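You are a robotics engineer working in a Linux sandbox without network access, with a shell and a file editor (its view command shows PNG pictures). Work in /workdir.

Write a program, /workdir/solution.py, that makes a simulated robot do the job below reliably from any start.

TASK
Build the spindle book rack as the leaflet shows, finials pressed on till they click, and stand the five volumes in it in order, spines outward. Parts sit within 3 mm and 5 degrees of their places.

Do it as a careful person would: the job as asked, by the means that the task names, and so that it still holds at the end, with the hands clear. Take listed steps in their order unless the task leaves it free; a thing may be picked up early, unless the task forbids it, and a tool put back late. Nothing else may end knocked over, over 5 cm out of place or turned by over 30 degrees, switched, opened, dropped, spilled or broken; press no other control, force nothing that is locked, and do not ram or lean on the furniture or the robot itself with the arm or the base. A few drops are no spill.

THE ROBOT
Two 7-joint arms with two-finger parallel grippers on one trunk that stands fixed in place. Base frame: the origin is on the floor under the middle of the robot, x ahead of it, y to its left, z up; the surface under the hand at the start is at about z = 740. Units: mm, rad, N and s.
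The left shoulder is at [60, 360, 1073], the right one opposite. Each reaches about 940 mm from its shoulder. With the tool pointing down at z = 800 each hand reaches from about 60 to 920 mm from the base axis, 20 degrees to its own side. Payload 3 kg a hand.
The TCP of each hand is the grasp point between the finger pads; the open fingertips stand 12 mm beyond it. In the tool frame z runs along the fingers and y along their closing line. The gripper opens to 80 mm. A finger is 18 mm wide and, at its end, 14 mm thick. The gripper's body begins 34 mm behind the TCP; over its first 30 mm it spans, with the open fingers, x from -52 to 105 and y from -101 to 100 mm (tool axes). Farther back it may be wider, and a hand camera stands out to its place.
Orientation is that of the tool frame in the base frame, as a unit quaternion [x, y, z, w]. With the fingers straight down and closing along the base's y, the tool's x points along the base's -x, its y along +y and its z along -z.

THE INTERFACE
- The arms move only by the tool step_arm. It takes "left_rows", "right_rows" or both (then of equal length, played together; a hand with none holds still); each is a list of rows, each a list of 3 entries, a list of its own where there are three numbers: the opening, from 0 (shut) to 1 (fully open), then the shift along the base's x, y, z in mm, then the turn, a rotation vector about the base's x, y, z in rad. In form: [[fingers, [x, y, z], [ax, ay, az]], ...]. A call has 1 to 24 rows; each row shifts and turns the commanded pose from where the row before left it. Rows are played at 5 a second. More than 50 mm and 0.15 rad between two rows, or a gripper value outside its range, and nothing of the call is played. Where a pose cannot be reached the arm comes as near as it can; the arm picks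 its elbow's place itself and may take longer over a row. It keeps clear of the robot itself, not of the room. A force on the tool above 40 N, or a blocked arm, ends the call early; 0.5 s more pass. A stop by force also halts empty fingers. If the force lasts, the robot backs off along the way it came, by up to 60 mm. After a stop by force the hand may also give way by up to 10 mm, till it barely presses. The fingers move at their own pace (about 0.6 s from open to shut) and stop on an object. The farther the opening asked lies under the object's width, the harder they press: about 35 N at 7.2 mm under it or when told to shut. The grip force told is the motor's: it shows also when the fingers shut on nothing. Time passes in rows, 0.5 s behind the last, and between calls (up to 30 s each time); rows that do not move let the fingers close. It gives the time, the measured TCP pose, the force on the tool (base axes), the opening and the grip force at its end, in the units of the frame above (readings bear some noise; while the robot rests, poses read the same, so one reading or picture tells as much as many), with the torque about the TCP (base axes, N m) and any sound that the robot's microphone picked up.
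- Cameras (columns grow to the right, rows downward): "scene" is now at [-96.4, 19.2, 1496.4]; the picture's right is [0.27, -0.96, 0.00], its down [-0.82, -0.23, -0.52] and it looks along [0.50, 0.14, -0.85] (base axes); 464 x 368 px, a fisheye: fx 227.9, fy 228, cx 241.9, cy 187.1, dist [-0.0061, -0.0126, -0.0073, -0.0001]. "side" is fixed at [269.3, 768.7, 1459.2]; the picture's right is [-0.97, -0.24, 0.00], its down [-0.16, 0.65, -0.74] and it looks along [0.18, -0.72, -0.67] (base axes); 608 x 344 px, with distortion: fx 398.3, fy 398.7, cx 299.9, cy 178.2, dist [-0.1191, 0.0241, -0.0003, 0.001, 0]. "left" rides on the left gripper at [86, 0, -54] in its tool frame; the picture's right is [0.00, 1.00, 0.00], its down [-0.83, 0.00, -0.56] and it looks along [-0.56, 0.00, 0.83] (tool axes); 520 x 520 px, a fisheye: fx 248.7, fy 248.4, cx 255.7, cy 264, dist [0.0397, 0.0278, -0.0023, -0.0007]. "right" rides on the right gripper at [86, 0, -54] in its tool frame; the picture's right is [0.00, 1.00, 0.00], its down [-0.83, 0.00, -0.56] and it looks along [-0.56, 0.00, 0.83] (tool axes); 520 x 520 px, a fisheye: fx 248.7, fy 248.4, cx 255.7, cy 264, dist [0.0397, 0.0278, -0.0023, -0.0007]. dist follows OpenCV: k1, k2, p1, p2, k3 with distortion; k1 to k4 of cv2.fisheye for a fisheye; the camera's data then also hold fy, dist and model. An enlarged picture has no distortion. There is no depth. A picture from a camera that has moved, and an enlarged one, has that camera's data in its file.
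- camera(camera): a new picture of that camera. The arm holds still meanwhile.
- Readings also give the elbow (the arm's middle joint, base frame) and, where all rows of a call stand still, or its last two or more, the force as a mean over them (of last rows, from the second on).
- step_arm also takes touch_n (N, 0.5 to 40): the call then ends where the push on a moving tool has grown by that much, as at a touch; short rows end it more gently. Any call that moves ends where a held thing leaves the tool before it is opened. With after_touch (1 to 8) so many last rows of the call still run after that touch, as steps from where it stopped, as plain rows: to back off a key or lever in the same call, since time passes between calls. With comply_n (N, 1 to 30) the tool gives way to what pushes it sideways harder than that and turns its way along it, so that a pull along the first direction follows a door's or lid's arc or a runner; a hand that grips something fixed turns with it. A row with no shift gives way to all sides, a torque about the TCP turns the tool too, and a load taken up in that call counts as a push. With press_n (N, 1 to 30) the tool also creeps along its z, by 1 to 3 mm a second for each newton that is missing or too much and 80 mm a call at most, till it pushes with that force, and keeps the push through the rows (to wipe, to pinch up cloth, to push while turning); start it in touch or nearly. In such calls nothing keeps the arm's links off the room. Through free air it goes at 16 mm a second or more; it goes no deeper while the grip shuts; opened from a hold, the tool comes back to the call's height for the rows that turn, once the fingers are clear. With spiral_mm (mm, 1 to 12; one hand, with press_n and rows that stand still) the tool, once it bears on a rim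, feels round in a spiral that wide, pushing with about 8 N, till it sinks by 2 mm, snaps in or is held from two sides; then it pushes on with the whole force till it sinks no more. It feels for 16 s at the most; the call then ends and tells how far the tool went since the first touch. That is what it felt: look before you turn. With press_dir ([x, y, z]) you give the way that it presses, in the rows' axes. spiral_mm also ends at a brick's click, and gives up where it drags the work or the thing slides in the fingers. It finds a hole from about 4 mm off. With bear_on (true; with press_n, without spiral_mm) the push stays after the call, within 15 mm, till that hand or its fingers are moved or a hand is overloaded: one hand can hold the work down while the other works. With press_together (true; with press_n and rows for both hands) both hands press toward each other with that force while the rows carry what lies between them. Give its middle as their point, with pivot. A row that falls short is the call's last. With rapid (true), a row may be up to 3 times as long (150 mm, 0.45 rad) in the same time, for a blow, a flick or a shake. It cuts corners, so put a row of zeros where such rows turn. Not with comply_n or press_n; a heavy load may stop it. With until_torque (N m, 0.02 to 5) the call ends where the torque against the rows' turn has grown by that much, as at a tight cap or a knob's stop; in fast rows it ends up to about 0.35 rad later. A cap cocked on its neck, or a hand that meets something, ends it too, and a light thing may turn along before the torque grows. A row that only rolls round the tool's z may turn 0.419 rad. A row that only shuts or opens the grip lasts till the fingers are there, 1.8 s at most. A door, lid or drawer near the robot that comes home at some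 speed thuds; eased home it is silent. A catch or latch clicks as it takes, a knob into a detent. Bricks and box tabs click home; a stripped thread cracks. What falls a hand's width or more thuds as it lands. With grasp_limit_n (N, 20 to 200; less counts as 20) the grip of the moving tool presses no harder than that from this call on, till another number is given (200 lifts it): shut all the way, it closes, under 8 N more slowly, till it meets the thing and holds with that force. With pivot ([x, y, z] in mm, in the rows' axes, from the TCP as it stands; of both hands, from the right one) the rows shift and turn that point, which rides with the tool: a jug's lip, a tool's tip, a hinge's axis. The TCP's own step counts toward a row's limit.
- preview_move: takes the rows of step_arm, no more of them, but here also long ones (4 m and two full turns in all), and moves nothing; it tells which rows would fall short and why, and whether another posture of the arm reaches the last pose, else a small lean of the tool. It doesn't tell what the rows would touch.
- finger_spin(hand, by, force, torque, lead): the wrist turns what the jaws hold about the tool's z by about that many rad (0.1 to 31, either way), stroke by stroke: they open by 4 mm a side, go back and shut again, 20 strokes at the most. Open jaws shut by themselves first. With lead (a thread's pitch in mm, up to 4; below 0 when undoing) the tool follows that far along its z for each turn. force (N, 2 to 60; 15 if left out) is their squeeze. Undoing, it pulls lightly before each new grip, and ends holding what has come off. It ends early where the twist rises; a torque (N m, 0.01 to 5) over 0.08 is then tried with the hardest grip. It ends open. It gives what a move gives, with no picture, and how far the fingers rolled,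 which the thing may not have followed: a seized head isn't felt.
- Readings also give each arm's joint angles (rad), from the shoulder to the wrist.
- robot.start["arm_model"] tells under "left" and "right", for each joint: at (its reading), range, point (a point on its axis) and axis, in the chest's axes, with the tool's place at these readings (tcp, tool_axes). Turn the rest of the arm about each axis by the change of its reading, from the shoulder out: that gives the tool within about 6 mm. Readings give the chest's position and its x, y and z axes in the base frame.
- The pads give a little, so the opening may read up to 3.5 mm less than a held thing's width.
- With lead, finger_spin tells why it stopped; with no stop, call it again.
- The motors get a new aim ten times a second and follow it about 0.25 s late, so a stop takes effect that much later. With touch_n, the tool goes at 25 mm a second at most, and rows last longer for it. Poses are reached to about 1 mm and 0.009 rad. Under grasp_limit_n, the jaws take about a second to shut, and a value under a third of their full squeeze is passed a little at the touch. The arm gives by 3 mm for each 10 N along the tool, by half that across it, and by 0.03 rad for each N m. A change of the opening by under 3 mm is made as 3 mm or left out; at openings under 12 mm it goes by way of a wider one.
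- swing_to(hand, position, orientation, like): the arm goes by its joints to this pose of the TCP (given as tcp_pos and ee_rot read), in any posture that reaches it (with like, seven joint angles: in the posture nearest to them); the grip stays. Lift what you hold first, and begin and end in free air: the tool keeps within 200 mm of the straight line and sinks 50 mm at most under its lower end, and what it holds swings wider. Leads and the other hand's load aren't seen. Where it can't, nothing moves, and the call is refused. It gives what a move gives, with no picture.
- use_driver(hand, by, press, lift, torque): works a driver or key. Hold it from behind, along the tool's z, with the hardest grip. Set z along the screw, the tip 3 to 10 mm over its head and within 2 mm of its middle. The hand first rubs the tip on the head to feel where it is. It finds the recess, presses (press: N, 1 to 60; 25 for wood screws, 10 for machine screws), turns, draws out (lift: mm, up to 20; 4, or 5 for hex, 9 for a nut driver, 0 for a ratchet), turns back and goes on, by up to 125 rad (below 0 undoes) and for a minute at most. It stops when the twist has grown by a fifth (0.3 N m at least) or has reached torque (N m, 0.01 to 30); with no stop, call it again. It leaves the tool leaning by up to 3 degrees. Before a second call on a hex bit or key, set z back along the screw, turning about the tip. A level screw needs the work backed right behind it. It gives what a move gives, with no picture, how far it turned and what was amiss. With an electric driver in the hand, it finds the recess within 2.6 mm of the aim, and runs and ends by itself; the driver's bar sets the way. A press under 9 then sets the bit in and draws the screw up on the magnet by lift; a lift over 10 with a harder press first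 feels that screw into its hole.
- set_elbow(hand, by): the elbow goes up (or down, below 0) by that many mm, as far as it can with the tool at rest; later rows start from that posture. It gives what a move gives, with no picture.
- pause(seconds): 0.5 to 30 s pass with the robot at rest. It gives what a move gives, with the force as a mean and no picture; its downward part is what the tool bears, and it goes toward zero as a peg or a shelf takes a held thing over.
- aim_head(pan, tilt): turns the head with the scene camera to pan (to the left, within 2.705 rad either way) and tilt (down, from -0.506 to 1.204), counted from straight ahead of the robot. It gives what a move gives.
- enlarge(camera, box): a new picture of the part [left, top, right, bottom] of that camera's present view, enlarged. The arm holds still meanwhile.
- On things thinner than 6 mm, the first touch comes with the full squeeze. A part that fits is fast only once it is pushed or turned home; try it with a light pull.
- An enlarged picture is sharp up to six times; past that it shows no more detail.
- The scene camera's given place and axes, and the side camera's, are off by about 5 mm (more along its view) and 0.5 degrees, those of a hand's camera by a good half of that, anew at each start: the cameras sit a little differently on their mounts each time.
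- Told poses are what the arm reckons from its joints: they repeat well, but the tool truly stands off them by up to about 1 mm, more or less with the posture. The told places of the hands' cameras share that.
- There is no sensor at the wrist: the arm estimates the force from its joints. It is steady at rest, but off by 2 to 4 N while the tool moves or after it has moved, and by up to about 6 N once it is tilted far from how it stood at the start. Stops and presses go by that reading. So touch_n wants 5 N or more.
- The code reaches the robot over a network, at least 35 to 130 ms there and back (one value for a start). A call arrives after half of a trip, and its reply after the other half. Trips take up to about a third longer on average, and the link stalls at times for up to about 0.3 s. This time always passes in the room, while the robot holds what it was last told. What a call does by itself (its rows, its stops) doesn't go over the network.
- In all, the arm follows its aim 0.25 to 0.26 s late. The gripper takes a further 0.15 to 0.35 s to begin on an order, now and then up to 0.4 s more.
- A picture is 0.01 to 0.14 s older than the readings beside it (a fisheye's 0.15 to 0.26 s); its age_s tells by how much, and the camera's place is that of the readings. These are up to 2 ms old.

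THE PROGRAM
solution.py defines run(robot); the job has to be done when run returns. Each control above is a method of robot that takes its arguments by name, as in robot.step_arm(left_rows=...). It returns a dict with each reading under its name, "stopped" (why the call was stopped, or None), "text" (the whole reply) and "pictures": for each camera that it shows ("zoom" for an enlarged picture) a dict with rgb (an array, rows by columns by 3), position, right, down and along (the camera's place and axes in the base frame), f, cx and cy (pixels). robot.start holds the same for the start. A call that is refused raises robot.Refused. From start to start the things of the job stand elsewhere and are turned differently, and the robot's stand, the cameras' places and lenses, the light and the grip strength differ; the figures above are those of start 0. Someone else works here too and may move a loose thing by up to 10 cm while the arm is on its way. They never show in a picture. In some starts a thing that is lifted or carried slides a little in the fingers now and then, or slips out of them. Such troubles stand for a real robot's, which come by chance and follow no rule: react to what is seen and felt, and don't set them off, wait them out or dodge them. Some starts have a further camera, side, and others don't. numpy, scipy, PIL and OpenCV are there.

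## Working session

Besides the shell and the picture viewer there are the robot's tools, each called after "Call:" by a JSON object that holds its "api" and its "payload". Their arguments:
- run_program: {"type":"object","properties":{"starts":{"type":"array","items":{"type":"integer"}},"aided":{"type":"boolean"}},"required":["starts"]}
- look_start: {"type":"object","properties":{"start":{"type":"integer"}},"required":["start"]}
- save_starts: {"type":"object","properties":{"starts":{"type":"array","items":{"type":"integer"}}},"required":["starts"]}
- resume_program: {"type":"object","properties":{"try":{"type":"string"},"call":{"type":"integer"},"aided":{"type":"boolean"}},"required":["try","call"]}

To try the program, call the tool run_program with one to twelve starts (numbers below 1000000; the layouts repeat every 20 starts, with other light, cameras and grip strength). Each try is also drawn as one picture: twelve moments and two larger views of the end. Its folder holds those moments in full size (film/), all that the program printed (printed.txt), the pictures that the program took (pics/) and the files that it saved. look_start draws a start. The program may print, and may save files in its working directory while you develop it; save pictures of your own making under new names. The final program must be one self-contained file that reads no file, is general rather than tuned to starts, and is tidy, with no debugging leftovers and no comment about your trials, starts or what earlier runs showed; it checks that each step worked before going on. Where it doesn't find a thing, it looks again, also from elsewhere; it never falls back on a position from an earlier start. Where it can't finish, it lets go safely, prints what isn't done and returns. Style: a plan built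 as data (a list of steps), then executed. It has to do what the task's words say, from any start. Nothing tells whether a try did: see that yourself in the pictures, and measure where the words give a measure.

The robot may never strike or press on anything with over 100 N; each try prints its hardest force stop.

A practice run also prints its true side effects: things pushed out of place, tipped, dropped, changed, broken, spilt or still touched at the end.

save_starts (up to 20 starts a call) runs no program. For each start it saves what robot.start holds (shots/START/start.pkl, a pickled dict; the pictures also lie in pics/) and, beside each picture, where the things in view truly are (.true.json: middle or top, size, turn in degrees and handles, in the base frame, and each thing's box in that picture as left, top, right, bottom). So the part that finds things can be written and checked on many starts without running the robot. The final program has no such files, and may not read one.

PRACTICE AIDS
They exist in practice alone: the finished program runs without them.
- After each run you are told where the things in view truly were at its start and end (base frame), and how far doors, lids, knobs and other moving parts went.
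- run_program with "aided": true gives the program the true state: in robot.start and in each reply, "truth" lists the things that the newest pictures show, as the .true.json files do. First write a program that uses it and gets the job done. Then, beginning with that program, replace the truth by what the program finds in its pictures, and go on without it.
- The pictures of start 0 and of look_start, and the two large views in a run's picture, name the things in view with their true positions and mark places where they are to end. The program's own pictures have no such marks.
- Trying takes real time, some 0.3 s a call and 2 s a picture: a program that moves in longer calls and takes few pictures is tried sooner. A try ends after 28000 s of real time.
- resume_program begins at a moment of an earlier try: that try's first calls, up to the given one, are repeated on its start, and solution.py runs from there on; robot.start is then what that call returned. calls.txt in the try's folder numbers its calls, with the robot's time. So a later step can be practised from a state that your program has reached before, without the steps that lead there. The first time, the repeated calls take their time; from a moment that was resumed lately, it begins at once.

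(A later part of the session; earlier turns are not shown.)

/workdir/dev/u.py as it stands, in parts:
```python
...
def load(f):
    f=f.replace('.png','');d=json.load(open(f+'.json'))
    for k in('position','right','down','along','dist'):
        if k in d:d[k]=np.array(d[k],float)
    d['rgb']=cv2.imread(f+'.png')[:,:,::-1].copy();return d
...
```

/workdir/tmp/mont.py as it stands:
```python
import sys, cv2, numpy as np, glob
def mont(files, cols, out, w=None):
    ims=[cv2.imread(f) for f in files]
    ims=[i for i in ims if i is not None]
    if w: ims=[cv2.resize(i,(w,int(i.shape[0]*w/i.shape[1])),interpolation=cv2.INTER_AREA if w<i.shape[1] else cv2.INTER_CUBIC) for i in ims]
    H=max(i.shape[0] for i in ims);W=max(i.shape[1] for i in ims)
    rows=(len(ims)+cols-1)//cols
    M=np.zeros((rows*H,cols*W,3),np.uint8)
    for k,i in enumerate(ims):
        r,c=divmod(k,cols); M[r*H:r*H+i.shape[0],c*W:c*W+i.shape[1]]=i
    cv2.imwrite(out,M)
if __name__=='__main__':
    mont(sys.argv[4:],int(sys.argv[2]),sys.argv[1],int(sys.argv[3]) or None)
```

```bash
cd /workdir; cat dev/src/10_geometry.py dev/src/30_view.py
```

```text
import itertools

import cv2
import numpy as np
from scipy.spatial.transform import Rotation

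# ---------------------------------------------------------------- geometry
# Poses are 4 x 4 matrices in the base frame, lengths are mm, named angles are degrees.

X, Y, Z = np.eye(3)


def frame(position=(0, 0, 0), rotation=np.eye(3)):
    pose = np.eye(4)
    pose[:3, :3], pose[:3, 3] = rotation, position
    return pose


def shift(x=0.0, y=0.0, z=0.0):
    return frame((x, y, z))


def spin(rotvec):
    return Rotation.from_rotvec(rotvec).as_matrix()


def rotvec(rotation):
    return Rotation.from_matrix(rotation).as_rotvec()


def turn(axis, degrees):
    return frame(rotation=spin(axis * np.radians(degrees)))


def flat(x, y, z, yaw=0.0):
    return shift(x, y, z) @ turn(Z, yaw)


def nudge(six):
    """The small motion with these three shifts (mm) and three turns (rad)."""
    return frame(six[:3], spin(six[3:]))


def inverse(pose):
    return frame(-pose[:3, :3].T @ pose[:3, 3], pose[:3, :3].T)


def apply(pose, points):
    return np.asarray(points, float) @ pose[:3, :3].T + pose[:3, 3]


def where(pose):
    return pose[:3, 3].copy()


def heading(pose):
    return np.degrees(np.arctan2(pose[1, 0], pose[0, 0]))


def wrap(degrees, period=360.0):
    return (degrees + period / 2) % period - period / 2


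def length(vectors):
    return np.linalg.norm(vectors, axis=-1)


def unit(vectors):
    return vectors / np.maximum(length(vectors), 1e-9)[..., None]


def distance(a, b):
    return float(length(where(a) - where(b)))


def angle(a, b):
    return float(np.degrees(length(rotvec(a[:3, :3].T @ b[:3, :3]))))


DOWN = turn(Y, 180)


def pointing(position, yaw=0.0, tilt=0.0):
    """A tool pose with the fingers down; a tilt over 0 raises the camera, one under 0 lowers it."""
    return shift(*position) @ turn(Z, yaw) @ turn(Y, tilt) @ DOWN


class Boxes:
    """A set of solid boxes."""

    def __init__(self, poses=(), halves=()):
        self.poses = np.reshape(poses, (-1, 4, 4))
        self.halves = np.reshape(halves, (-1, 3))

    @classmethod
    def spanning(cls, *spans):
        """Each span is (x0, x1, y0, y1, z0, z1)."""
        spans = np.reshape(np.array(spans, float), (-1, 3, 2))
        return cls([frame(s.mean(1)) for s in spans], np.abs(np.diff(spans))[..., 0] / 2)

    def at(self, pose):
        return Boxes(pose @ self.poses, self.halves)

    def grown(self, by):
        return Boxes(self.poses, self.halves + by)

    def __add__(self, other):
        return Boxes(np.concatenate([self.poses, other.poses]), np.concatenate([self.halves, other.halves]))

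    def __getitem__(self, some):
        return Boxes(self.poses[some], self.halves[some])

    def corners(self):
        signs = np.array(list(itertools.product((-1, 1), repeat=3)))
        return np.concatenate([apply(p, signs * h) for p, h in zip(self.poses, self.halves)])

    def local(self, points):
        return np.einsum("...bi,bij->...bj", points[..., None, :] - self.poses[:, :3, 3], self.poses[:, :3, :3])

    def distances(self, points):
        """From each point to each box."""
        return length(np.maximum(np.abs(self.local(points)) - self.halves, 0))

    def hide(self, points, eye):
        """Which of the points lie behind a box, seen from eye."""
        start = self.local(eye)
        ray = self.local(points) - start
        ray[np.abs(ray) < 1e-9] = 1e-9
        a, b = (-self.halves - start) / ray, (self.halves - start) / ray
        enter, leave = np.minimum(a, b).max(-1), np.maximum(a, b).min(-1)
        return ((enter < leave) & (enter < 1) & (leave > 0)).any(-1)

    def gaps(self, poses, others, cap=40.0):
        """For each pose of this set, its least gap to the others (under 0: they overlap)."""
        poses = np.reshape(poses, (-1, 4, 4))
        least = np.full(len(poses), cap)
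        mine = poses[:, None] @ self.poses
        rough = others.distances(mine[..., :3, 3]) - length(self.halves)[:, None]
        k, i, j = np.nonzero(rough < cap)
        a, b = mine[k, i, :3, :3].swapaxes(1, 2), others.poses[j, :3, :3].swapaxes(1, 2)
        crossed = np.cross(a[:, :, None], b[:, None]).reshape(-1, 9, 3)
        axes = np.concatenate([a, b, unit(crossed) * (length(crossed) > 1e-3)[..., None]], 1)
        apart = np.abs(np.einsum("nai,ni->na", axes, mine[k, i, :3, 3] - others.poses[j, :3, 3]))
        for box_axes, halves in ((a, self.halves[i]), (b, others.halves[j])):
            apart -= np.einsum("nab,nb->na", np.abs(axes @ box_axes.swapaxes(1, 2)), halves)
        apart[length(axes) < 0.5] = -np.inf
        np.minimum.at(least, k, apart.max(1, initial=-np.inf))
        return least


# ---------------------------------------------------------------- pictures

def camera_pose(picture):
    axes = np.array([picture["right"], picture["down"], picture["along"]]).T
    return frame(picture["position"], Rotation.from_matrix(axes).as_matrix())


def pixels(lens, local):
    """Where points, given in the camera's own frame, show in a picture with this lens."""
    x, y, z = np.moveaxis(local, -1, 0)
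    if lens.get("model") == "fisheye":
        radius = np.maximum(np.hypot(x, y), 1e-9)
        theta = np.arctan2(radius, z)
        scale = theta * np.polyval([*lens["dist"][::-1], 1], theta ** 2) / radius
    else:
        scale = 1 / np.maximum(z, 1e-3)
    return np.stack([lens["cx"] + lens["f"] * x * scale, lens["cy"] + lens.get("fy", lens["f"]) * y * scale], -1)


class View:
    """A picture as brightness, redness and yellowness (all logarithmic), with its camera."""

    def __init__(self, picture, correction=np.eye(4), blinds=None):
        self.lens = picture
        self.pose = camera_pose(picture) @ correction
        self.eye = where(self.pose)
        self.blinds = blinds or Boxes()
        r, g, b = np.moveaxis(np.log(cv2.GaussianBlur(picture["rgb"].astype(np.float32), (0, 0), 0.7) + 6), -1, 0)
        self.colours = np.dstack([(r + g + b) / 3, r - g, g - b])

    def project(self, points):
        return pixels(self.lens, apply(inverse(self.pose), points))

    def covers(self, points, border=3):
        local = apply(inverse(self.pose), points)
        height, width = self.colours.shape[:2]
        u, v = np.moveaxis(pixels(self.lens, local), -1, 0)
        inside = (u > border) & (u < width - 1 - border) & (v > border) & (v < height - 1 - border)
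        return inside & (local[..., 2] > 0.45 * length(local))

    def sample(self, spots):
        grid = spots.reshape(len(spots), -1, 2).astype(np.float32)
        found = cv2.remap(self.colours, grid, None, cv2.INTER_LINEAR, borderMode=cv2.BORDER_REPLICATE)
        return found.reshape(*spots.shape[:-1], 3)
```

```bash
cd /workdir; cat dev/src/40_arm.py dev/src/45_hand.py; cat dev/build.sh; cat dev/t_collect.py; cat dev/u.py
```

```text
# ---------------------------------------------------------------- the arms

PALM = Boxes.spanning(
    (-20, 20, -101, 101, -112, -34),
    (-52, 32, -18, 18, -100, -46),
    (30, 84, -6, 6, -102, -68),
    (-45, 45, -97, 97, -160, -112),
) + Boxes([shift(92, 0, -68) @ turn(Y, -34)], [(12.5, 17, 12.5)])


def fingers(gap):
    spans = [(-9, 9, 0, 14.5, -7, 12), (-10, 10, 4, 21, -15, -7), (-10.5, 10.5, 9, 27.5, -34, -15)]
    return Boxes.spanning(*[(x0, x1, side * (gap / 2 + y0), side * (gap / 2 + y1), z0, z1)
                            for side in (-1, 1) for x0, x1, y0, y1, z0, z1 in spans])


class Kinematics:
    """The joints of one arm, for finding out beforehand which poses it can take."""

    def __init__(self, model, chest):
        self.zero = np.array(model["at"])
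        self.low, self.high = np.array(model["range"]).T
        self.points = np.array(model["point"]) + chest
        self.axes = unit(np.array(model["axis"]))
        self.tool = frame(np.array(model["tcp"]) + chest,
                          Rotation.from_matrix(np.array(model["tool_axes"]).T).as_matrix())
        self.shoulder = self.points[0]
        self.rest = np.array([0.0, 0.3, 0.0, 1.9, 0.0, 0.94, 0.0])
        self.side = float(np.sign(self.shoulder[1]))

    def forward(self, angles):
        """Tool poses, and a point on and the direction of each joint's axis."""
        moved = np.tile(np.eye(4), (len(angles), 1, 1))
        points, axes = [], []
        for j in range(7):
            points.append(moved[:, :3, :3] @ self.points[j] + moved[:, :3, 3])
            axes.append(moved[:, :3, :3] @ self.axes[j])
            joint = np.tile(np.eye(4), (len(angles), 1, 1))
            joint[:, :3, :3] = spin(np.outer(angles[:, j] - self.zero[j], self.axes[j]))
            joint[:, :3, 3] = self.points[j] - joint[:, :3, :3] @ self.points[j]
            moved = moved @ joint
        return moved @ self.tool, np.stack(points, 1), np.stack(axes, 1)

    def split(self, poses):
        """Each pose's bearing from the shoulder, its yaw within the wrist's range, and its lean."""
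        offset = poses[..., :3, 3] - self.shoulder
        bearing = np.degrees(np.arctan2(offset[..., 1], offset[..., 0]))
        upright = poses[..., :3, :3] @ DOWN[:3, :3].T
        yaw = np.degrees(np.arctan2(upright[..., 1, 0] - upright[..., 0, 1], upright[..., 0, 0] + upright[..., 1, 1]))
        middle = bearing + self.side * np.degrees(self.low[6] + self.high[6]) / 2
        yaw = middle + wrap(yaw - middle)
        return bearing, yaw, rotvec(spin(np.multiply.outer(-np.radians(yaw), Z)) @ upright)

    def solve(self, poses):
        """Joint angles with the elbow up, and how far they stay from their limits (under 0: out of reach)."""
        poses = np.reshape(poses, (-1, 4, 4))
        bearing, yaw, _ = self.split(poses)
        angles = np.tile(self.rest, (len(poses), 1))
        angles[:, 0] = -self.side * np.radians(bearing)
        angles[:, 6] = self.side * np.radians(yaw - bearing)
        weights = np.array([1, 1, 0.35, 1, 1, 1, 1])
        for step in range(30):
            tool, points, axes = self.forward(angles)
            error = np.concatenate([(poses[:, :3, 3] - tool[:, :3, 3]) / 300,
                                    rotvec(poses[:, :3, :3] @ tool[:, :3, :3].swapaxes(1, 2))], 1)
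            jacobian = np.concatenate([np.cross(axes, tool[:, None, :3, 3] - points) / 300, axes], 2).swapaxes(1, 2)
            pull = np.zeros_like(angles)
            if step < 20:
                pull[:, 2], pull[:, 4] = -0.4 * angles[:, 2], -0.08 * angles[:, 4]
            weighted = jacobian * weights
            system = weighted @ jacobian.swapaxes(1, 2) + 0.002 * np.eye(6)
            wanted = np.linalg.solve(system, error[..., None] - jacobian @ pull[..., None])
            change = pull + (weighted.swapaxes(1, 2) @ wanted)[..., 0]
            change *= np.minimum(1, 0.4 / np.maximum(np.abs(change).max(1, keepdims=True), 1e-9))
            angles = np.clip(angles + change, self.low, self.high)
            angles[:, 3] = np.maximum(angles[:, 3], 0.62)
        spare = np.minimum(angles - self.low, self.high - angles)
        spare[:, 3] = np.minimum(spare[:, 3], angles[:, 3] - 0.62)
        return angles, np.where(length(error) < 0.005, spare.min(1), -1.0)

    def link_gaps(self, angles, obstacles):
        """The least gap between the arm's links, taken as balls, and the obstacles."""
        tool, points, axes = self.forward(angles)
        elbow, wrist, back = points[:, 3], points[:, 5], -tool[:, :3, 2]
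        balls = [(tool[:, :3, 3] + 185 * back, 52), (tool[:, :3, 3] + 225 * back, 52), (wrist, 62),
                 (wrist + 60 * axes[:, 5], 55), (wrist - 60 * axes[:, 5], 55)]
        balls += [(wrist + share * (elbow - wrist), 85) for share in (0.25, 0.5, 0.75, 1.0)]
        return np.min([obstacles.distances(centre).min(1) - radius for centre, radius in balls], 0)

    def between(self, start, goal, step=25.0):
        """Poses along the straight way from start (left out) to goal, turning as the wrist allows."""
        _, (yaw0, yaw1), (lean0, lean1) = self.split(np.array([start, goal]))
        turning = np.hypot(np.radians(yaw1 - yaw0), length(lean1 - lean0))
        count = max(1, int(np.ceil(max(distance(start, goal), 280 * turning) / step)))
        poses = [flat(*(where(start) + share * (where(goal) - where(start))), yaw0 + share * (yaw1 - yaw0))
                 @ frame(rotation=spin(lean0 + share * (lean1 - lean0))) @ DOWN
                 for share in np.arange(1, count + 1) / count]
        return poses


class Trouble(Exception):
    """A step did not go as planned."""


class Hand:
    """One arm with its gripper and camera."""

    def __init__(self, robot, name):
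        self.robot, self.name = robot, name
        self.kinematics = Kinematics(robot.start["arm_model"][name], np.array(robot.start["chest position"]))
        self.read(robot.start)
        self.aim = self.pose.copy()
        self.opening = min(self.gap, 80.0)
        self.lens = robot.start["pictures"][name]
        self.mount = inverse(self.pose) @ camera_pose(self.lens)
        self.correction = np.eye(4)

    def read(self, reply):
        self.reply = reply
        self.pose = frame(reply[self.name + "_tcp_pos"], Rotation.from_quat(reply[self.name + "_ee_rot"]).as_matrix())
        self.gap = reply[self.name + "_finger_gap"]
        self.force = np.array(reply[self.name + "_contact_force"])
        self.angles = np.array(reply[self.name + "_joint angles"])

    def rows(self, poses):
        return [[self.opening / 80, (where(b) - where(a)).tolist(), rotvec(b[:3, :3] @ a[:3, :3].T).tolist()]
                for a, b in zip([self.aim, *poses], poses)]

    def play(self, poses, **options):
        """Goes through the poses, one a row. Gives the reason if the arm was stopped."""
        for first in range(0, len(poses), 24):
            some = poses[first:first + 24]
            self.read(self.robot.step_arm(**{self.name + "_rows": self.rows(some)}, **options))
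            self.aim = some[-1].copy()
            if self.reply["stopped"] or distance(self.aim, self.pose) > 2.5 or angle(self.aim, self.pose) > 1.5:
                self.aim = self.pose.copy()
            if self.reply["stopped"]:
                return self.reply["stopped"]
        return None

    def line(self, goal, step=25.0, **options):
        return self.play(self.kinematics.between(self.aim, goal, step) + [goal], **options)

    def set_fingers(self, opening):
        self.opening = float(np.clip(opening, 0, 80))
        self.play([self.aim])

    def blinds(self):
        return (PALM.grown(-1)[:1] + fingers(self.gap).grown(0.7)).at(self.pose)

    def look(self, points=None):
        """A new picture, enlarged to these points if there are any."""
        if points is None:
            picture = self.robot.camera(camera=self.name)["pictures"][self.name]
        else:
            spots = pixels(self.lens, apply(inverse(self.pose @ self.mount @ self.correction), points))
            size = self.lens["rgb"].shape[1::-1]
            middle, half = (spots.max(0) + spots.min(0)) / 2, np.maximum(np.ptp(spots, axis=0) / 2, 30)
            low = np.clip(middle - half, 0, np.subtract(size, 60))
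            box = [*low, *np.clip(middle + half, low + 40, size)]
            picture = self.robot.enlarge(camera=self.name, box=[float(v) for v in box])["pictures"]["zoom"]
        return View(picture, self.correction, self.blinds())


#!/bin/bash
# build.sh [tail files]: sources + optional dev tail -> solution.py
cd /workdir; cat dev/src/*.py "$@" > solution.py; python3 -m py_compile solution.py && wc -l solution.py
import pickle,time
def run(robot):
    truth=robot.start['truth']
    truth=truth['things'] if isinstance(truth,dict) else truth
    H={n:Hand(robot,n) for n in('left','right')};L,R=H['left'],H['right']
    data=[]
    def snap(h,tag,pts=None):
        v=h.look(pts);tr=None
        data.append(dict(tag=tag,hand=h.name,pic=v.lens,pose=h.pose.copy(),gap=h.gap,mount=h.mount,angles=h.angles));return v
    def T(n): return [t for t in truth if t['name']==n]
    b=T('rack base')[0];bx,by,_=b['centre'];B=flat(bx,by,740,b['yaw'])
    base=Boxes.spanning((-128,128,-82,82,20,34)).at(B).corners()
    def go(h,p,yaw=0,tilt=0):
        for t in [tilt,-10,-20,-30,-40]:
            if t>tilt: continue
            g=pointing(p,yaw,t)
            if h.kinematics.solve(g)[1][0]>0.1: break
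        r=h.line(g,40)
        if r or distance(h.pose,g)>3: print('!!',r,p,distance(h.pose,g))
    for h in (L,R): go(h,(330,430*h.kinematics.side,1080))
    for h in (R,L):
        s=h.kinematics.side
        go(h,(400,150*s,1080));snap(h,'first')
        go(h,(bx-130,by+380*s,1000));snap(h,'out')
        go(h,(bx-10,by+260*s,1010));snap(h,'back')
        go(h,(bx-130,by+110*s,1000));snap(h,'in');snap(h,'base',base)
        snap(h,'leaflet',[(bx+110,by-200,760),(bx+110,by+200,760),(bx+150,by-200,950),(bx+150,by+200,950)])
        snap(h,'fingers',Boxes.spanning((-9,9,-56,56,-12,14)).at(h.pose).corners())
        h.set_fingers(20);h.play([h.aim])
        snap(h,'fingers',Boxes.spanning((-9,9,-28,28,-12,14)).at(h.pose).corners())
        go(h,(bx-10,by+20*s,980));snap(h,'over');snap(h,'base',base)
        snap(h,'leaflet',[(bx+110,by-200,760),(bx+110,by+200,760),(bx+150,by-200,950),(bx+150,by+200,950)])
        go(h,(bx-20,by+10*s,930));snap(h,'base',base)
        h.set_fingers(34)
        names=('divider','spindle') if h is R else ('green volume','blue volume')
        for n in names:
            t=T(n)
            if not t: continue
            t=t[len(t)//2];P=flat(*t['centre'],t['yaw']);top=t['foot_top_z'][1]
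            go(h,(*where(h.pose)[:2],980));go(h,(*t['centre'][:2],980))
            go(h,(*t['centre'][:2],top+40),0 if n=='spindle' else t['yaw']+90)
            snap(h,n,Boxes([P],[np.array(t['size'])/2+6]).corners())
        go(h,(*where(h.pose)[:2],980))
        go(h,(330,430*s,1080))
    pickle.dump(dict(data=data,truth=truth,start={k:v for k,v in robot.start.items() if k not in('pictures','text')}),open('data.pkl','wb'))
import json,cv2,numpy as np,glob,sys
sys.path.insert(0,'/workdir/dev')
from x0 import project
def load(f):
    f=f.replace('.png','');d=json.load(open(f+'.json'))
    for k in('position','right','down','along','dist'):
        if k in d:d[k]=np.array(d[k],float)
    d['rgb']=cv2.imread(f+'.png')[:,:,::-1].copy();return d
def plane(pic,o,ex,ey,w,h,res):
    a=(np.arange(int(w/res))+.5)*res-w/2;b=(np.arange(int(h/res))+.5)*res-h/2
    A,B=np.meshgrid(a,b);P=np.array(o)+A.reshape(-1,1)*np.array(ex)+B.reshape(-1,1)*np.array(ey)
    u=project(pic,P).astype(np.float32).reshape(len(b),len(a),2)
    return cv2.remap(pic['rgb'],u[...,0],u[...,1],cv2.INTER_CUBIC)
def grid(im,w,h,res,step=10,gain=1.5):
    im=np.clip(im[:,:,::-1].astype(float)*gain,0,255).astype(np.uint8).copy()
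    for v in np.arange(-(w//2//step)*step,w/2,step):
        x=int(round((v+w/2)/res-.5));im[::4,x]=(255,255,0);cv2.putText(im,f'{v:.0f}',(x+1,10),0,.33,(0,255,255))
    for v in np.arange(-(h//2//step)*step,h/2,step):
        y=int(round((v+h/2)/res-.5));im[y,::4]=(255,255,0);cv2.putText(im,f'{v:.0f}',(0,y-1),0,.33,(0,255,255))
    return im
def top(pic,c,yaw,w,h,res,step=10,gain=1.5):
    a=np.radians(yaw);return grid(plane(pic,c,[np.cos(a),np.sin(a),0],[np.sin(a),-np.cos(a),0],w,h,res),w,h,res,step,gain)
def stack(ims,out,axis=0):
    W=max(i.shape[1-axis] for i in ims)
    ims=[np.pad(i,((0,4),(0,W-i.shape[1]),(0,0)) if axis==0 else ((0,W-i.shape[0]),(0,4),(0,0))) for i in ims]
    im=np.concatenate(ims,axis)
    if out:cv2.imwrite(out,im)
    return im
def ray(pic,u,v):
    x=(u-pic['cx'])/pic['f'];y=(v-pic['cy'])/pic.get('fy',pic['f'])
    if pic.get('model')=='fisheye':
        td=np.hypot(x,y);t=td;k=pic['dist']
        for _ in range(20): t=td/(1+k[0]*t**2+k[1]*t**4+k[2]*t**6+k[3]*t**8)
        d=np.array([x/td*np.sin(t),y/td*np.sin(t),np.cos(t)])
    else: d=np.array([x,y,1.])
    d=d[0]*pic['right']+d[1]*pic['down']+d[2]*pic['along'];return d/np.linalg.norm(d)
def tri(obs):
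    A=np.zeros((3,3));b=np.zeros(3)
    for p,u,v in obs:
        d=ray(p,u,v);M=np.eye(3)-np.outer(d,d);A+=M;b+=M@p['position']
    return np.linalg.solve(A,b)
def onz(p,u,v,z):
    d=ray(p,u,v);return p['position']+d*(z-p['position'][2])/d[2]
```

View /workdir/start0/pics/000_scene.png

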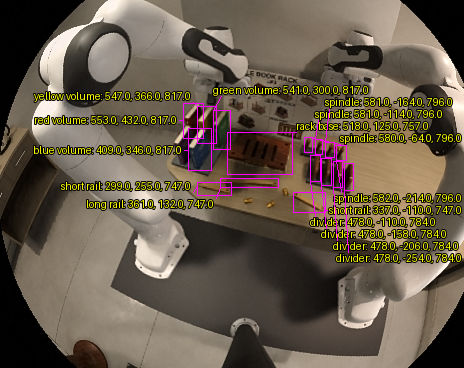

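```bash
cd /workdir; ls runs; ls runs/010_start24 runs/010_start24/pics | head -80; python3 -c "
import pickle
d=pickle.load(open('runs/010_start24/data.pkl','rb'))
for t in d['truth']: print(t)
print(d['start'].keys())
for x in d['data']: print(x['tag'],x['hand'],x['pose'][:3,3].round(),{k:(v if k in('f','cx','cy') else None) for k,v in x['pic'].items()})
" | cut -c1-330
```

```text
002_start4
003_start4
004_start9
005_start4
006_start4
007_start4
008_start4
009_start4
010_start24
010_start35
runs/010_start24:
calls.txt
data.pkl
film
film.png
pics
printed.txt
solution.py

runs/010_start24/pics:
000_left.json
000_left.png
000_right.json
000_right.png
000_scene.json
000_scene.png
000_side.json
000_side.png
005_right.json
005_right.png
007_right.json
007_right.png
009_right.json
009_right.png
012_right.json
012_right.png
013_zoom.json
013_zoom.png
014_zoom.json
014_zoom.png
015_zoom.json
015_zoom.png
018_zoom.json
018_zoom.png
020_right.json
020_right.png
021_zoom.json
021_zoom.png
022_zoom.json
022_zoom.png
025_zoom.json
025_zoom.png
031_zoom.json
031_zoom.png
035_zoom.json
035_zoom.png
041_left.json
041_left.png
043_left.json
043_left.png
045_left.json
045_left.png
048_left.json
048_left.png
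049_zoom.json
049_zoom.png
050_zoom.json
050_zoom.png
051_zoom.json
051_zoom.png
054_zoom.json
054_zoom.png
056_left.json
056_left.png
057_zoom.json
057_zoom.png
058_zoom.json
058_zoom.png
061_zoom.json
061_zoom.png
067_zoom.json
067_zoom.png
071_zoom.json
071_zoom.png
{'name': 'rack base', 'centre': [531.0, 10.0, 757.0], 'size': [248.0, 156.0, 34.0], 'yaw': -86.0, 'tilt': 0, 'foot_top_z': [740.0, 774.0]}
{'name': 'spindle', 'centre': [597.0, -169.0, 796.0], 'size': [18.0, 18.0, 96.0], 'yaw': -6.0, 'tilt': 0, 'foot_top_z': [748.0, 844.0]}
{'name': 'spindle', 'centre': [592.0, -219.0, 796.0], 'size': [18.0, 18.0, 96.0], 'yaw': -6.0, 'tilt': 0, 'foot_top_z': [748.0, 844.0]}
{'name': 'spindle', 'centre': [587.0, -268.0, 796.0], 'size': [18.0, 18.0, 96.0], 'yaw': -6.0, 'tilt': 0, 'foot_top_z': [748.0, 844.0]}
{'name': 'spindle', 'centre': [582.0, -318.0, 796.0], 'size': [18.0, 18.0, 96.0], 'yaw': -6.0, 'tilt': 0, 'foot_top_z': [748.0, 844.0]}
{'name': 'long rail', 'centre': [408.0, 46.0, 747.0], 'size': [221.0, 18.0, 14.0], 'yaw': -85.0, 'tilt': 0, 'foot_top_z': [740.0, 754.0]}
{'name': 'short rail', 'centre': [321.0, 140.0, 747.0], 'size': [18.0, 130.0, 14.0], 'yaw': 169.0, 'tilt': 0, 'foot_top_z': [740.0, 754.0]}
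{'name': 'short rail', 'centre': [302.0, -346.0, 747.0], 'size': [18.0, 130.0, 14.0], 'yaw': -7.0, 'tilt': 0, 'foot_top_z': [740.0, 754.0]}
{'name': 'divider', 'centre': [459.0, -204.0, 784.0], 'size': [12.0, 90.0, 76.0], 'yaw': -90.0, 'tilt': 0, 'foot_top_z': [746.0, 822.0]}
{'name': 'divider', 'centre': [459.0, -252.0, 784.0], 'size': [12.0, 90.0, 76.0], 'yaw': -90.0, 'tilt': 0, 'foot_top_z': [746.0, 822.0]}
{'name': 'divider', 'centre': [459.0, -300.0, 784.0], 'size': [12.0, 90.0, 76.0], 'yaw': -90.0, 'tilt': 0, 'foot_top_z': [746.0, 822.0]}
{'name': 'divider', 'centre': [459.0, -348.0, 784.0], 'size': [12.0, 90.0, 76.0], 'yaw': -90.0, 'tilt': 0, 'foot_top_z': [746.0, 822.0]}
{'name': 'red volume', 'centre': [557.0, 336.0, 817.0], 'size': [24.0, 100.0, 142.0], 'yaw': -89.0, 'tilt': 0, 'foot_top_z': [746.0, 888.0]}
{'name': 'blue volume', 'centre': [424.0, 234.0, 817.0], 'size': [24.0, 100.0, 142.0], 'yaw': -89.0, 'tilt': 0, 'foot_top_z': [746.0, 888.0]}
{'name': 'yellow volume', 'centre': [559.0, 270.0, 817.0], 'size': [24.0, 100.0, 142.0], 'yaw': -89.0, 'tilt': 0, 'foot_top_z': [746.0, 888.0]}
{'name': 'green volume', 'centre': [561.0, 204.0, 817.0], 'size': [24.0, 100.0, 142.0], 'yaw': -89.0, 'tilt': 0, 'foot_top_z': [746.0, 888.0]}
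dict_keys(['stopped', 'time_s', 'left_tcp_pos', 'left_ee_rot', 'left_contact_force', 'left_ft_torque', 'left_finger_gap', 'left_finger_force', 'left_joint angles', 'left_elbow', 'right_tcp_pos', 'right_ee_rot', 'right_contact_force', 'right_ft_torque', 'right_finger_gap', 'right_finger_force', 'right_joint angles', 'right_elbow'
first right [ 401. -149. 1080.] {'position': None, 'right': None, 'down': None, 'along': None, 'f': 248.7, 'cx': 255.7, 'cy': 264.0, 'fy': None, 'dist': None, 'model': None, 'age_s': None, 'rgb': None}
out right [ 401. -370. 1000.] {'position': None, 'right': None, 'down': None, 'along': None, 'f': 248.7, 'cx': 255.7, 'cy': 264.0, 'fy': None, 'dist': None, 'model': None, 'age_s': None, 'rgb': None}
back right [ 522. -250. 1010.] {'position': None, 'right': None, 'down': None, 'along': None, 'f': 248.7, 'cx': 255.7, 'cy': 264.0, 'fy': None, 'dist': None, 'model': None, 'age_s': None, 'rgb': None}
in right [ 402. -100. 1000.] {'position': None, 'right': None, 'down': None, 'along': None, 'f': 248.7, 'cx': 255.7, 'cy': 264.0, 'fy': None, 'dist': None, 'model': None, 'age_s': None, 'rgb': None}
base right [ 402. -100. 1000.] {'position': None, 'right': None, 'down': None, 'along': None, 'f': 610.0, 'cx': 45.1, 'cy': 237.7, 'age_s': None, 'rgb': None}
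leaflet right [ 402. -100. 1000.] {'position': None, 'right': None, 'down': None, 'along': None, 'f': 365.0, 'cx': 111.3, 'cy': 34.8, 'age_s': None, 'rgb': None}
fingers right [ 402. -100. 1000.] {'position': None, 'right': None, 'down': None, 'along': None, 'f': 352.2, 'cx': 257.5, 'cy': 104.8, 'age_s': None, 'rgb': None}
fingers right [ 402. -100. 1000.] {'position': None, 'right': None, 'down': None, 'along': None, 'f': 704.8, 'cx': 255.3, 'cy': -51.0, 'age_s': None, 'rgb': None}
over right [522. -10. 980.] {'position': None, 'right': None, 'down': None, 'along': None, 'f': 248.7, 'cx': 255.7, 'cy': 264.0, 'fy': None, 'dist': None, 'model': None, 'age_s': None, 'rgb': None}
base right [522. -10. 980.] {'position': None, 'right': None, 'down': None, 'along': None, 'f': 447.8, 'cx': 225.3, 'cy': 400.9, 'age_s': None, 'rgb': None}
leaflet right [522. -10. 980.] {'position': None, 'right': None, 'down': None, 'along': None, 'f': 267.2, 'cx': 231.4, 'cy': 146.8, 'age_s': None, 'rgb': None}
base right [512.   0. 930.] {'position': None, 'right': None, 'down': None, 'along': None, 'f': 374.1, 'cx': 245.4, 'cy': 340.4, 'age_s': None, 'rgb': None}
divider right [ 460. -300.  862.] {'position': None, 'right': None, 'down': None, 'along': None, 'f': 608.3, 'cx': 257.8, 'cy': 261.6, 'age_s': None, 'rgb': None}
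spindle right [ 588. -268.  884.] {'position': None, 'right': None, 'down': None, 'along': None, 'f': 969.9, 'cx': 248.3, 'cy': 258.8, 'age_s': None, 'rgb': None}
first left [ 400.  150. 1080.] {'position': None, 'right': None, 'down': None, 'along': None, 'f': 248.7, 'cx': 255.7, 'cy': 264.0, 'fy': None, 'dist': None, 'model': None, 'age_s': None, 'rgb': None}
out left [ 401.  390. 1000.] {'position': None, 'right': None, 'down': None, 'along': None, 'f': 248.7, 'cx': 255.7, 'cy': 264.0, 'fy': None, 'dist': None, 'model': None, 'age_s': None, 'rgb': None}
back left [ 522.  270. 1010.] {'position': None, 'right': None, 'down': None, 'along': None, 'f': 248.7, 'cx': 255.7, 'cy': 264.0, 'fy': None, 'dist': None, 'model': None, 'age_s': None, 'rgb': None}
in left [ 401.  119. 1000.] {'position': None, 'right': None, 'down': None, 'along': None, 'f': 248.7, 'cx': 255.7, 'cy': 264.0, 'fy': None, 'dist': None, 'model': None, 'age_s': None, 'rgb': None}
base left [ 401.  119. 1000.] {'position': None, 'right': None, 'down': None, 'along': None, 'f': 611.8, 'cx': 484.6, 'cy': 251.1, 'age_s': None, 'rgb': None}
leaflet left [ 401.  119. 1000.] {'position': None, 'right': None, 'down': None, 'along': None, 'f': 366.7, 'cx': 407.1, 'cy': 34.1, 'age_s': None, 'rgb': None}
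fingers left [ 401.  119. 1000.] {'position': None, 'right': None, 'down': None, 'along': None, 'f': 354.2, 'cx': 265.5, 'cy': 104.0, 'age_s': None, 'rgb': None}
fingers left [ 401.  120. 1000.] {'position': None, 'right': None, 'down': None, 'along': None, 'f': 708.6, 'cx': 270.2, 'cy': -52.3, 'age_s': None, 'rgb': None}
over left [521.  30. 980.] {'position': None, 'right': None, 'down': None, 'along': None, 'f': 248.7, 'cx': 255.7, 'cy': 264.0, 'fy': None, 'dist': None, 'model': None, 'age_s': None, 'rgb': None}
base left [521.  30. 980.] {'position': None, 'right': None, 'down': None, 'along': None, 'f': 447.4, 'cx': 313.2, 'cy': 407.7, 'age_s': None, 'rgb': None}
leaflet left [521.  30. 980.] {'position': None, 'right': None, 'down': None, 'along': None, 'f': 268.3, 'cx': 287.8, 'cy': 146.7, 'age_s': None, 'rgb': None}
base left [512.  20. 931.] {'position': None, 'right': None, 'down': None, 'along': None, 'f': 377.1, 'cx': 290.9, 'cy': 344.5, 'age_s': None, 'rgb': None}
green volume left [562. 204. 928.] {'position': None, 'right': None, 'down': None, 'along': None, 'f': 540.5, 'cx': 264.3, 'cy': 278.9, 'age_s': None, 'rgb': None}
blue volume left [424. 234. 928.] {'position': None, 'right': None, 'down': None, 'along': None, 'f': 538.5, 'cx': 268.0, 'cy': 277.2, 'age_s': None, 'rgb': None}
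```

```bash
cd /workdir; P=runs/010_start24/pics; python3 tmp/mont.py tmp/a.png 3 0 $P/005_right.png $P/007_right.png $P/009_right.png $P/041_left.png $P/043_left.png $P/045_left.png
```

```text
(no output)
```

View /workdir/tmp/a.png

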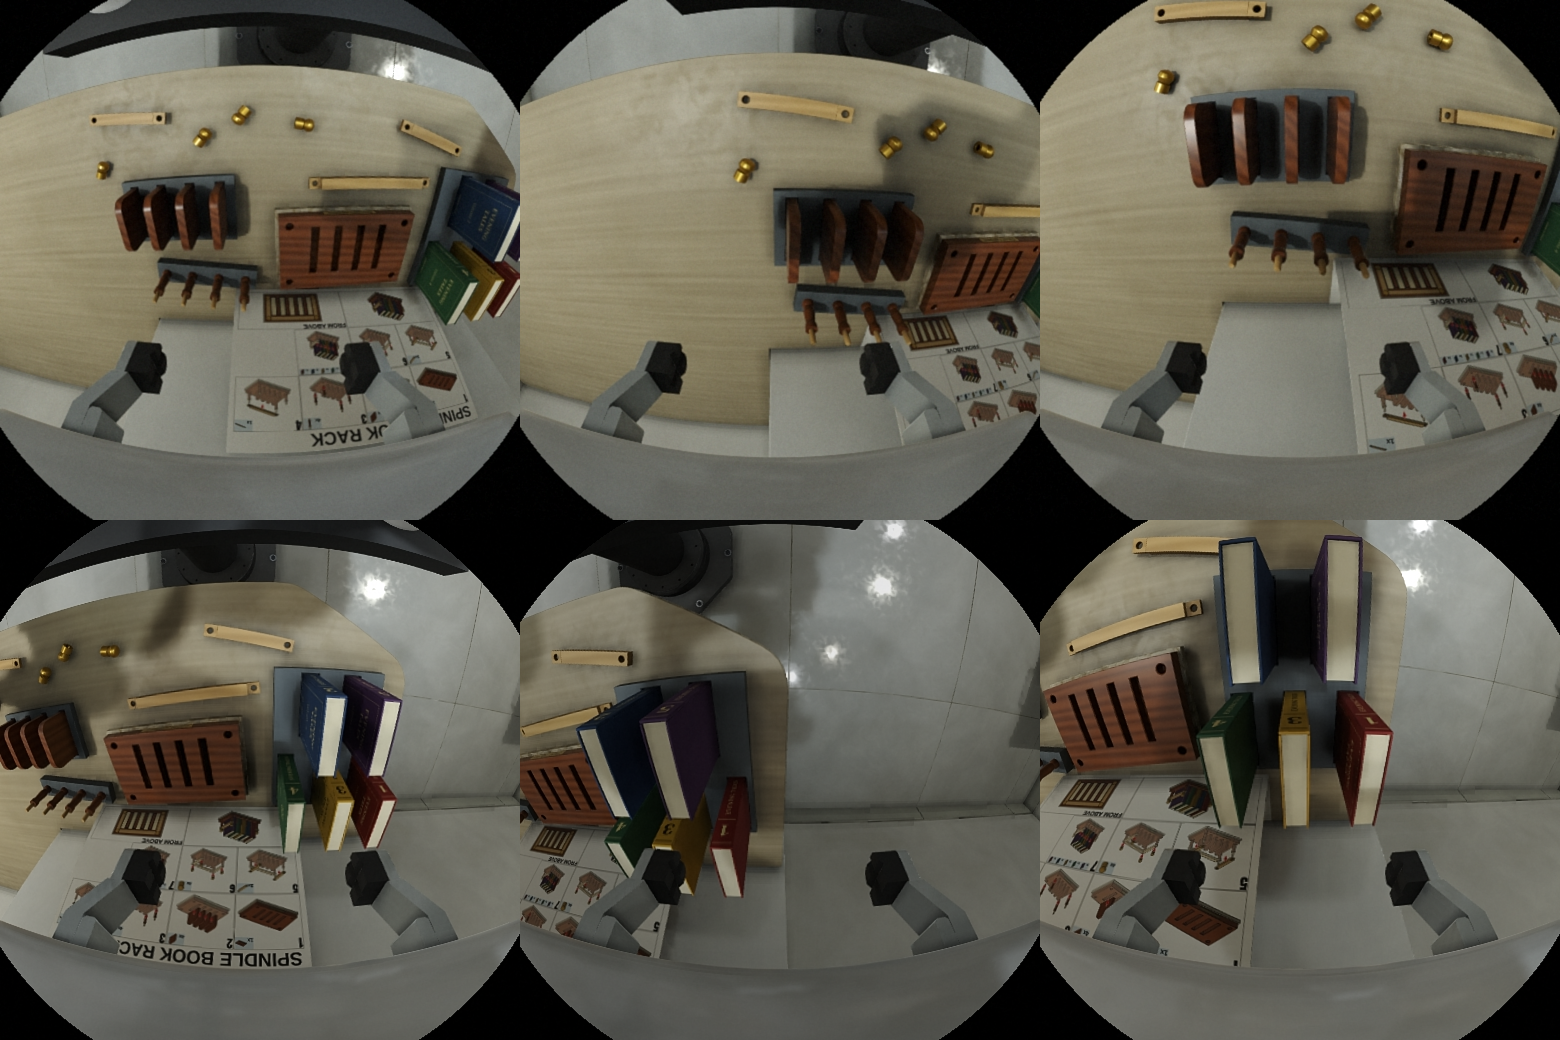

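```bash
cd /workdir; python3 tmp/mont.py tmp/a.png 5 312 $(for i in $(seq 0 19); do echo shots/$i/pics/*right.png; done); ls shots/3/pics
```

```text
000_left.json
000_left.png
000_left.true.json
000_right.json
000_right.png
000_right.true.json
000_scene.json
000_scene.png
000_scene.true.json
000_side.json
000_side.png
000_side.true.json
```

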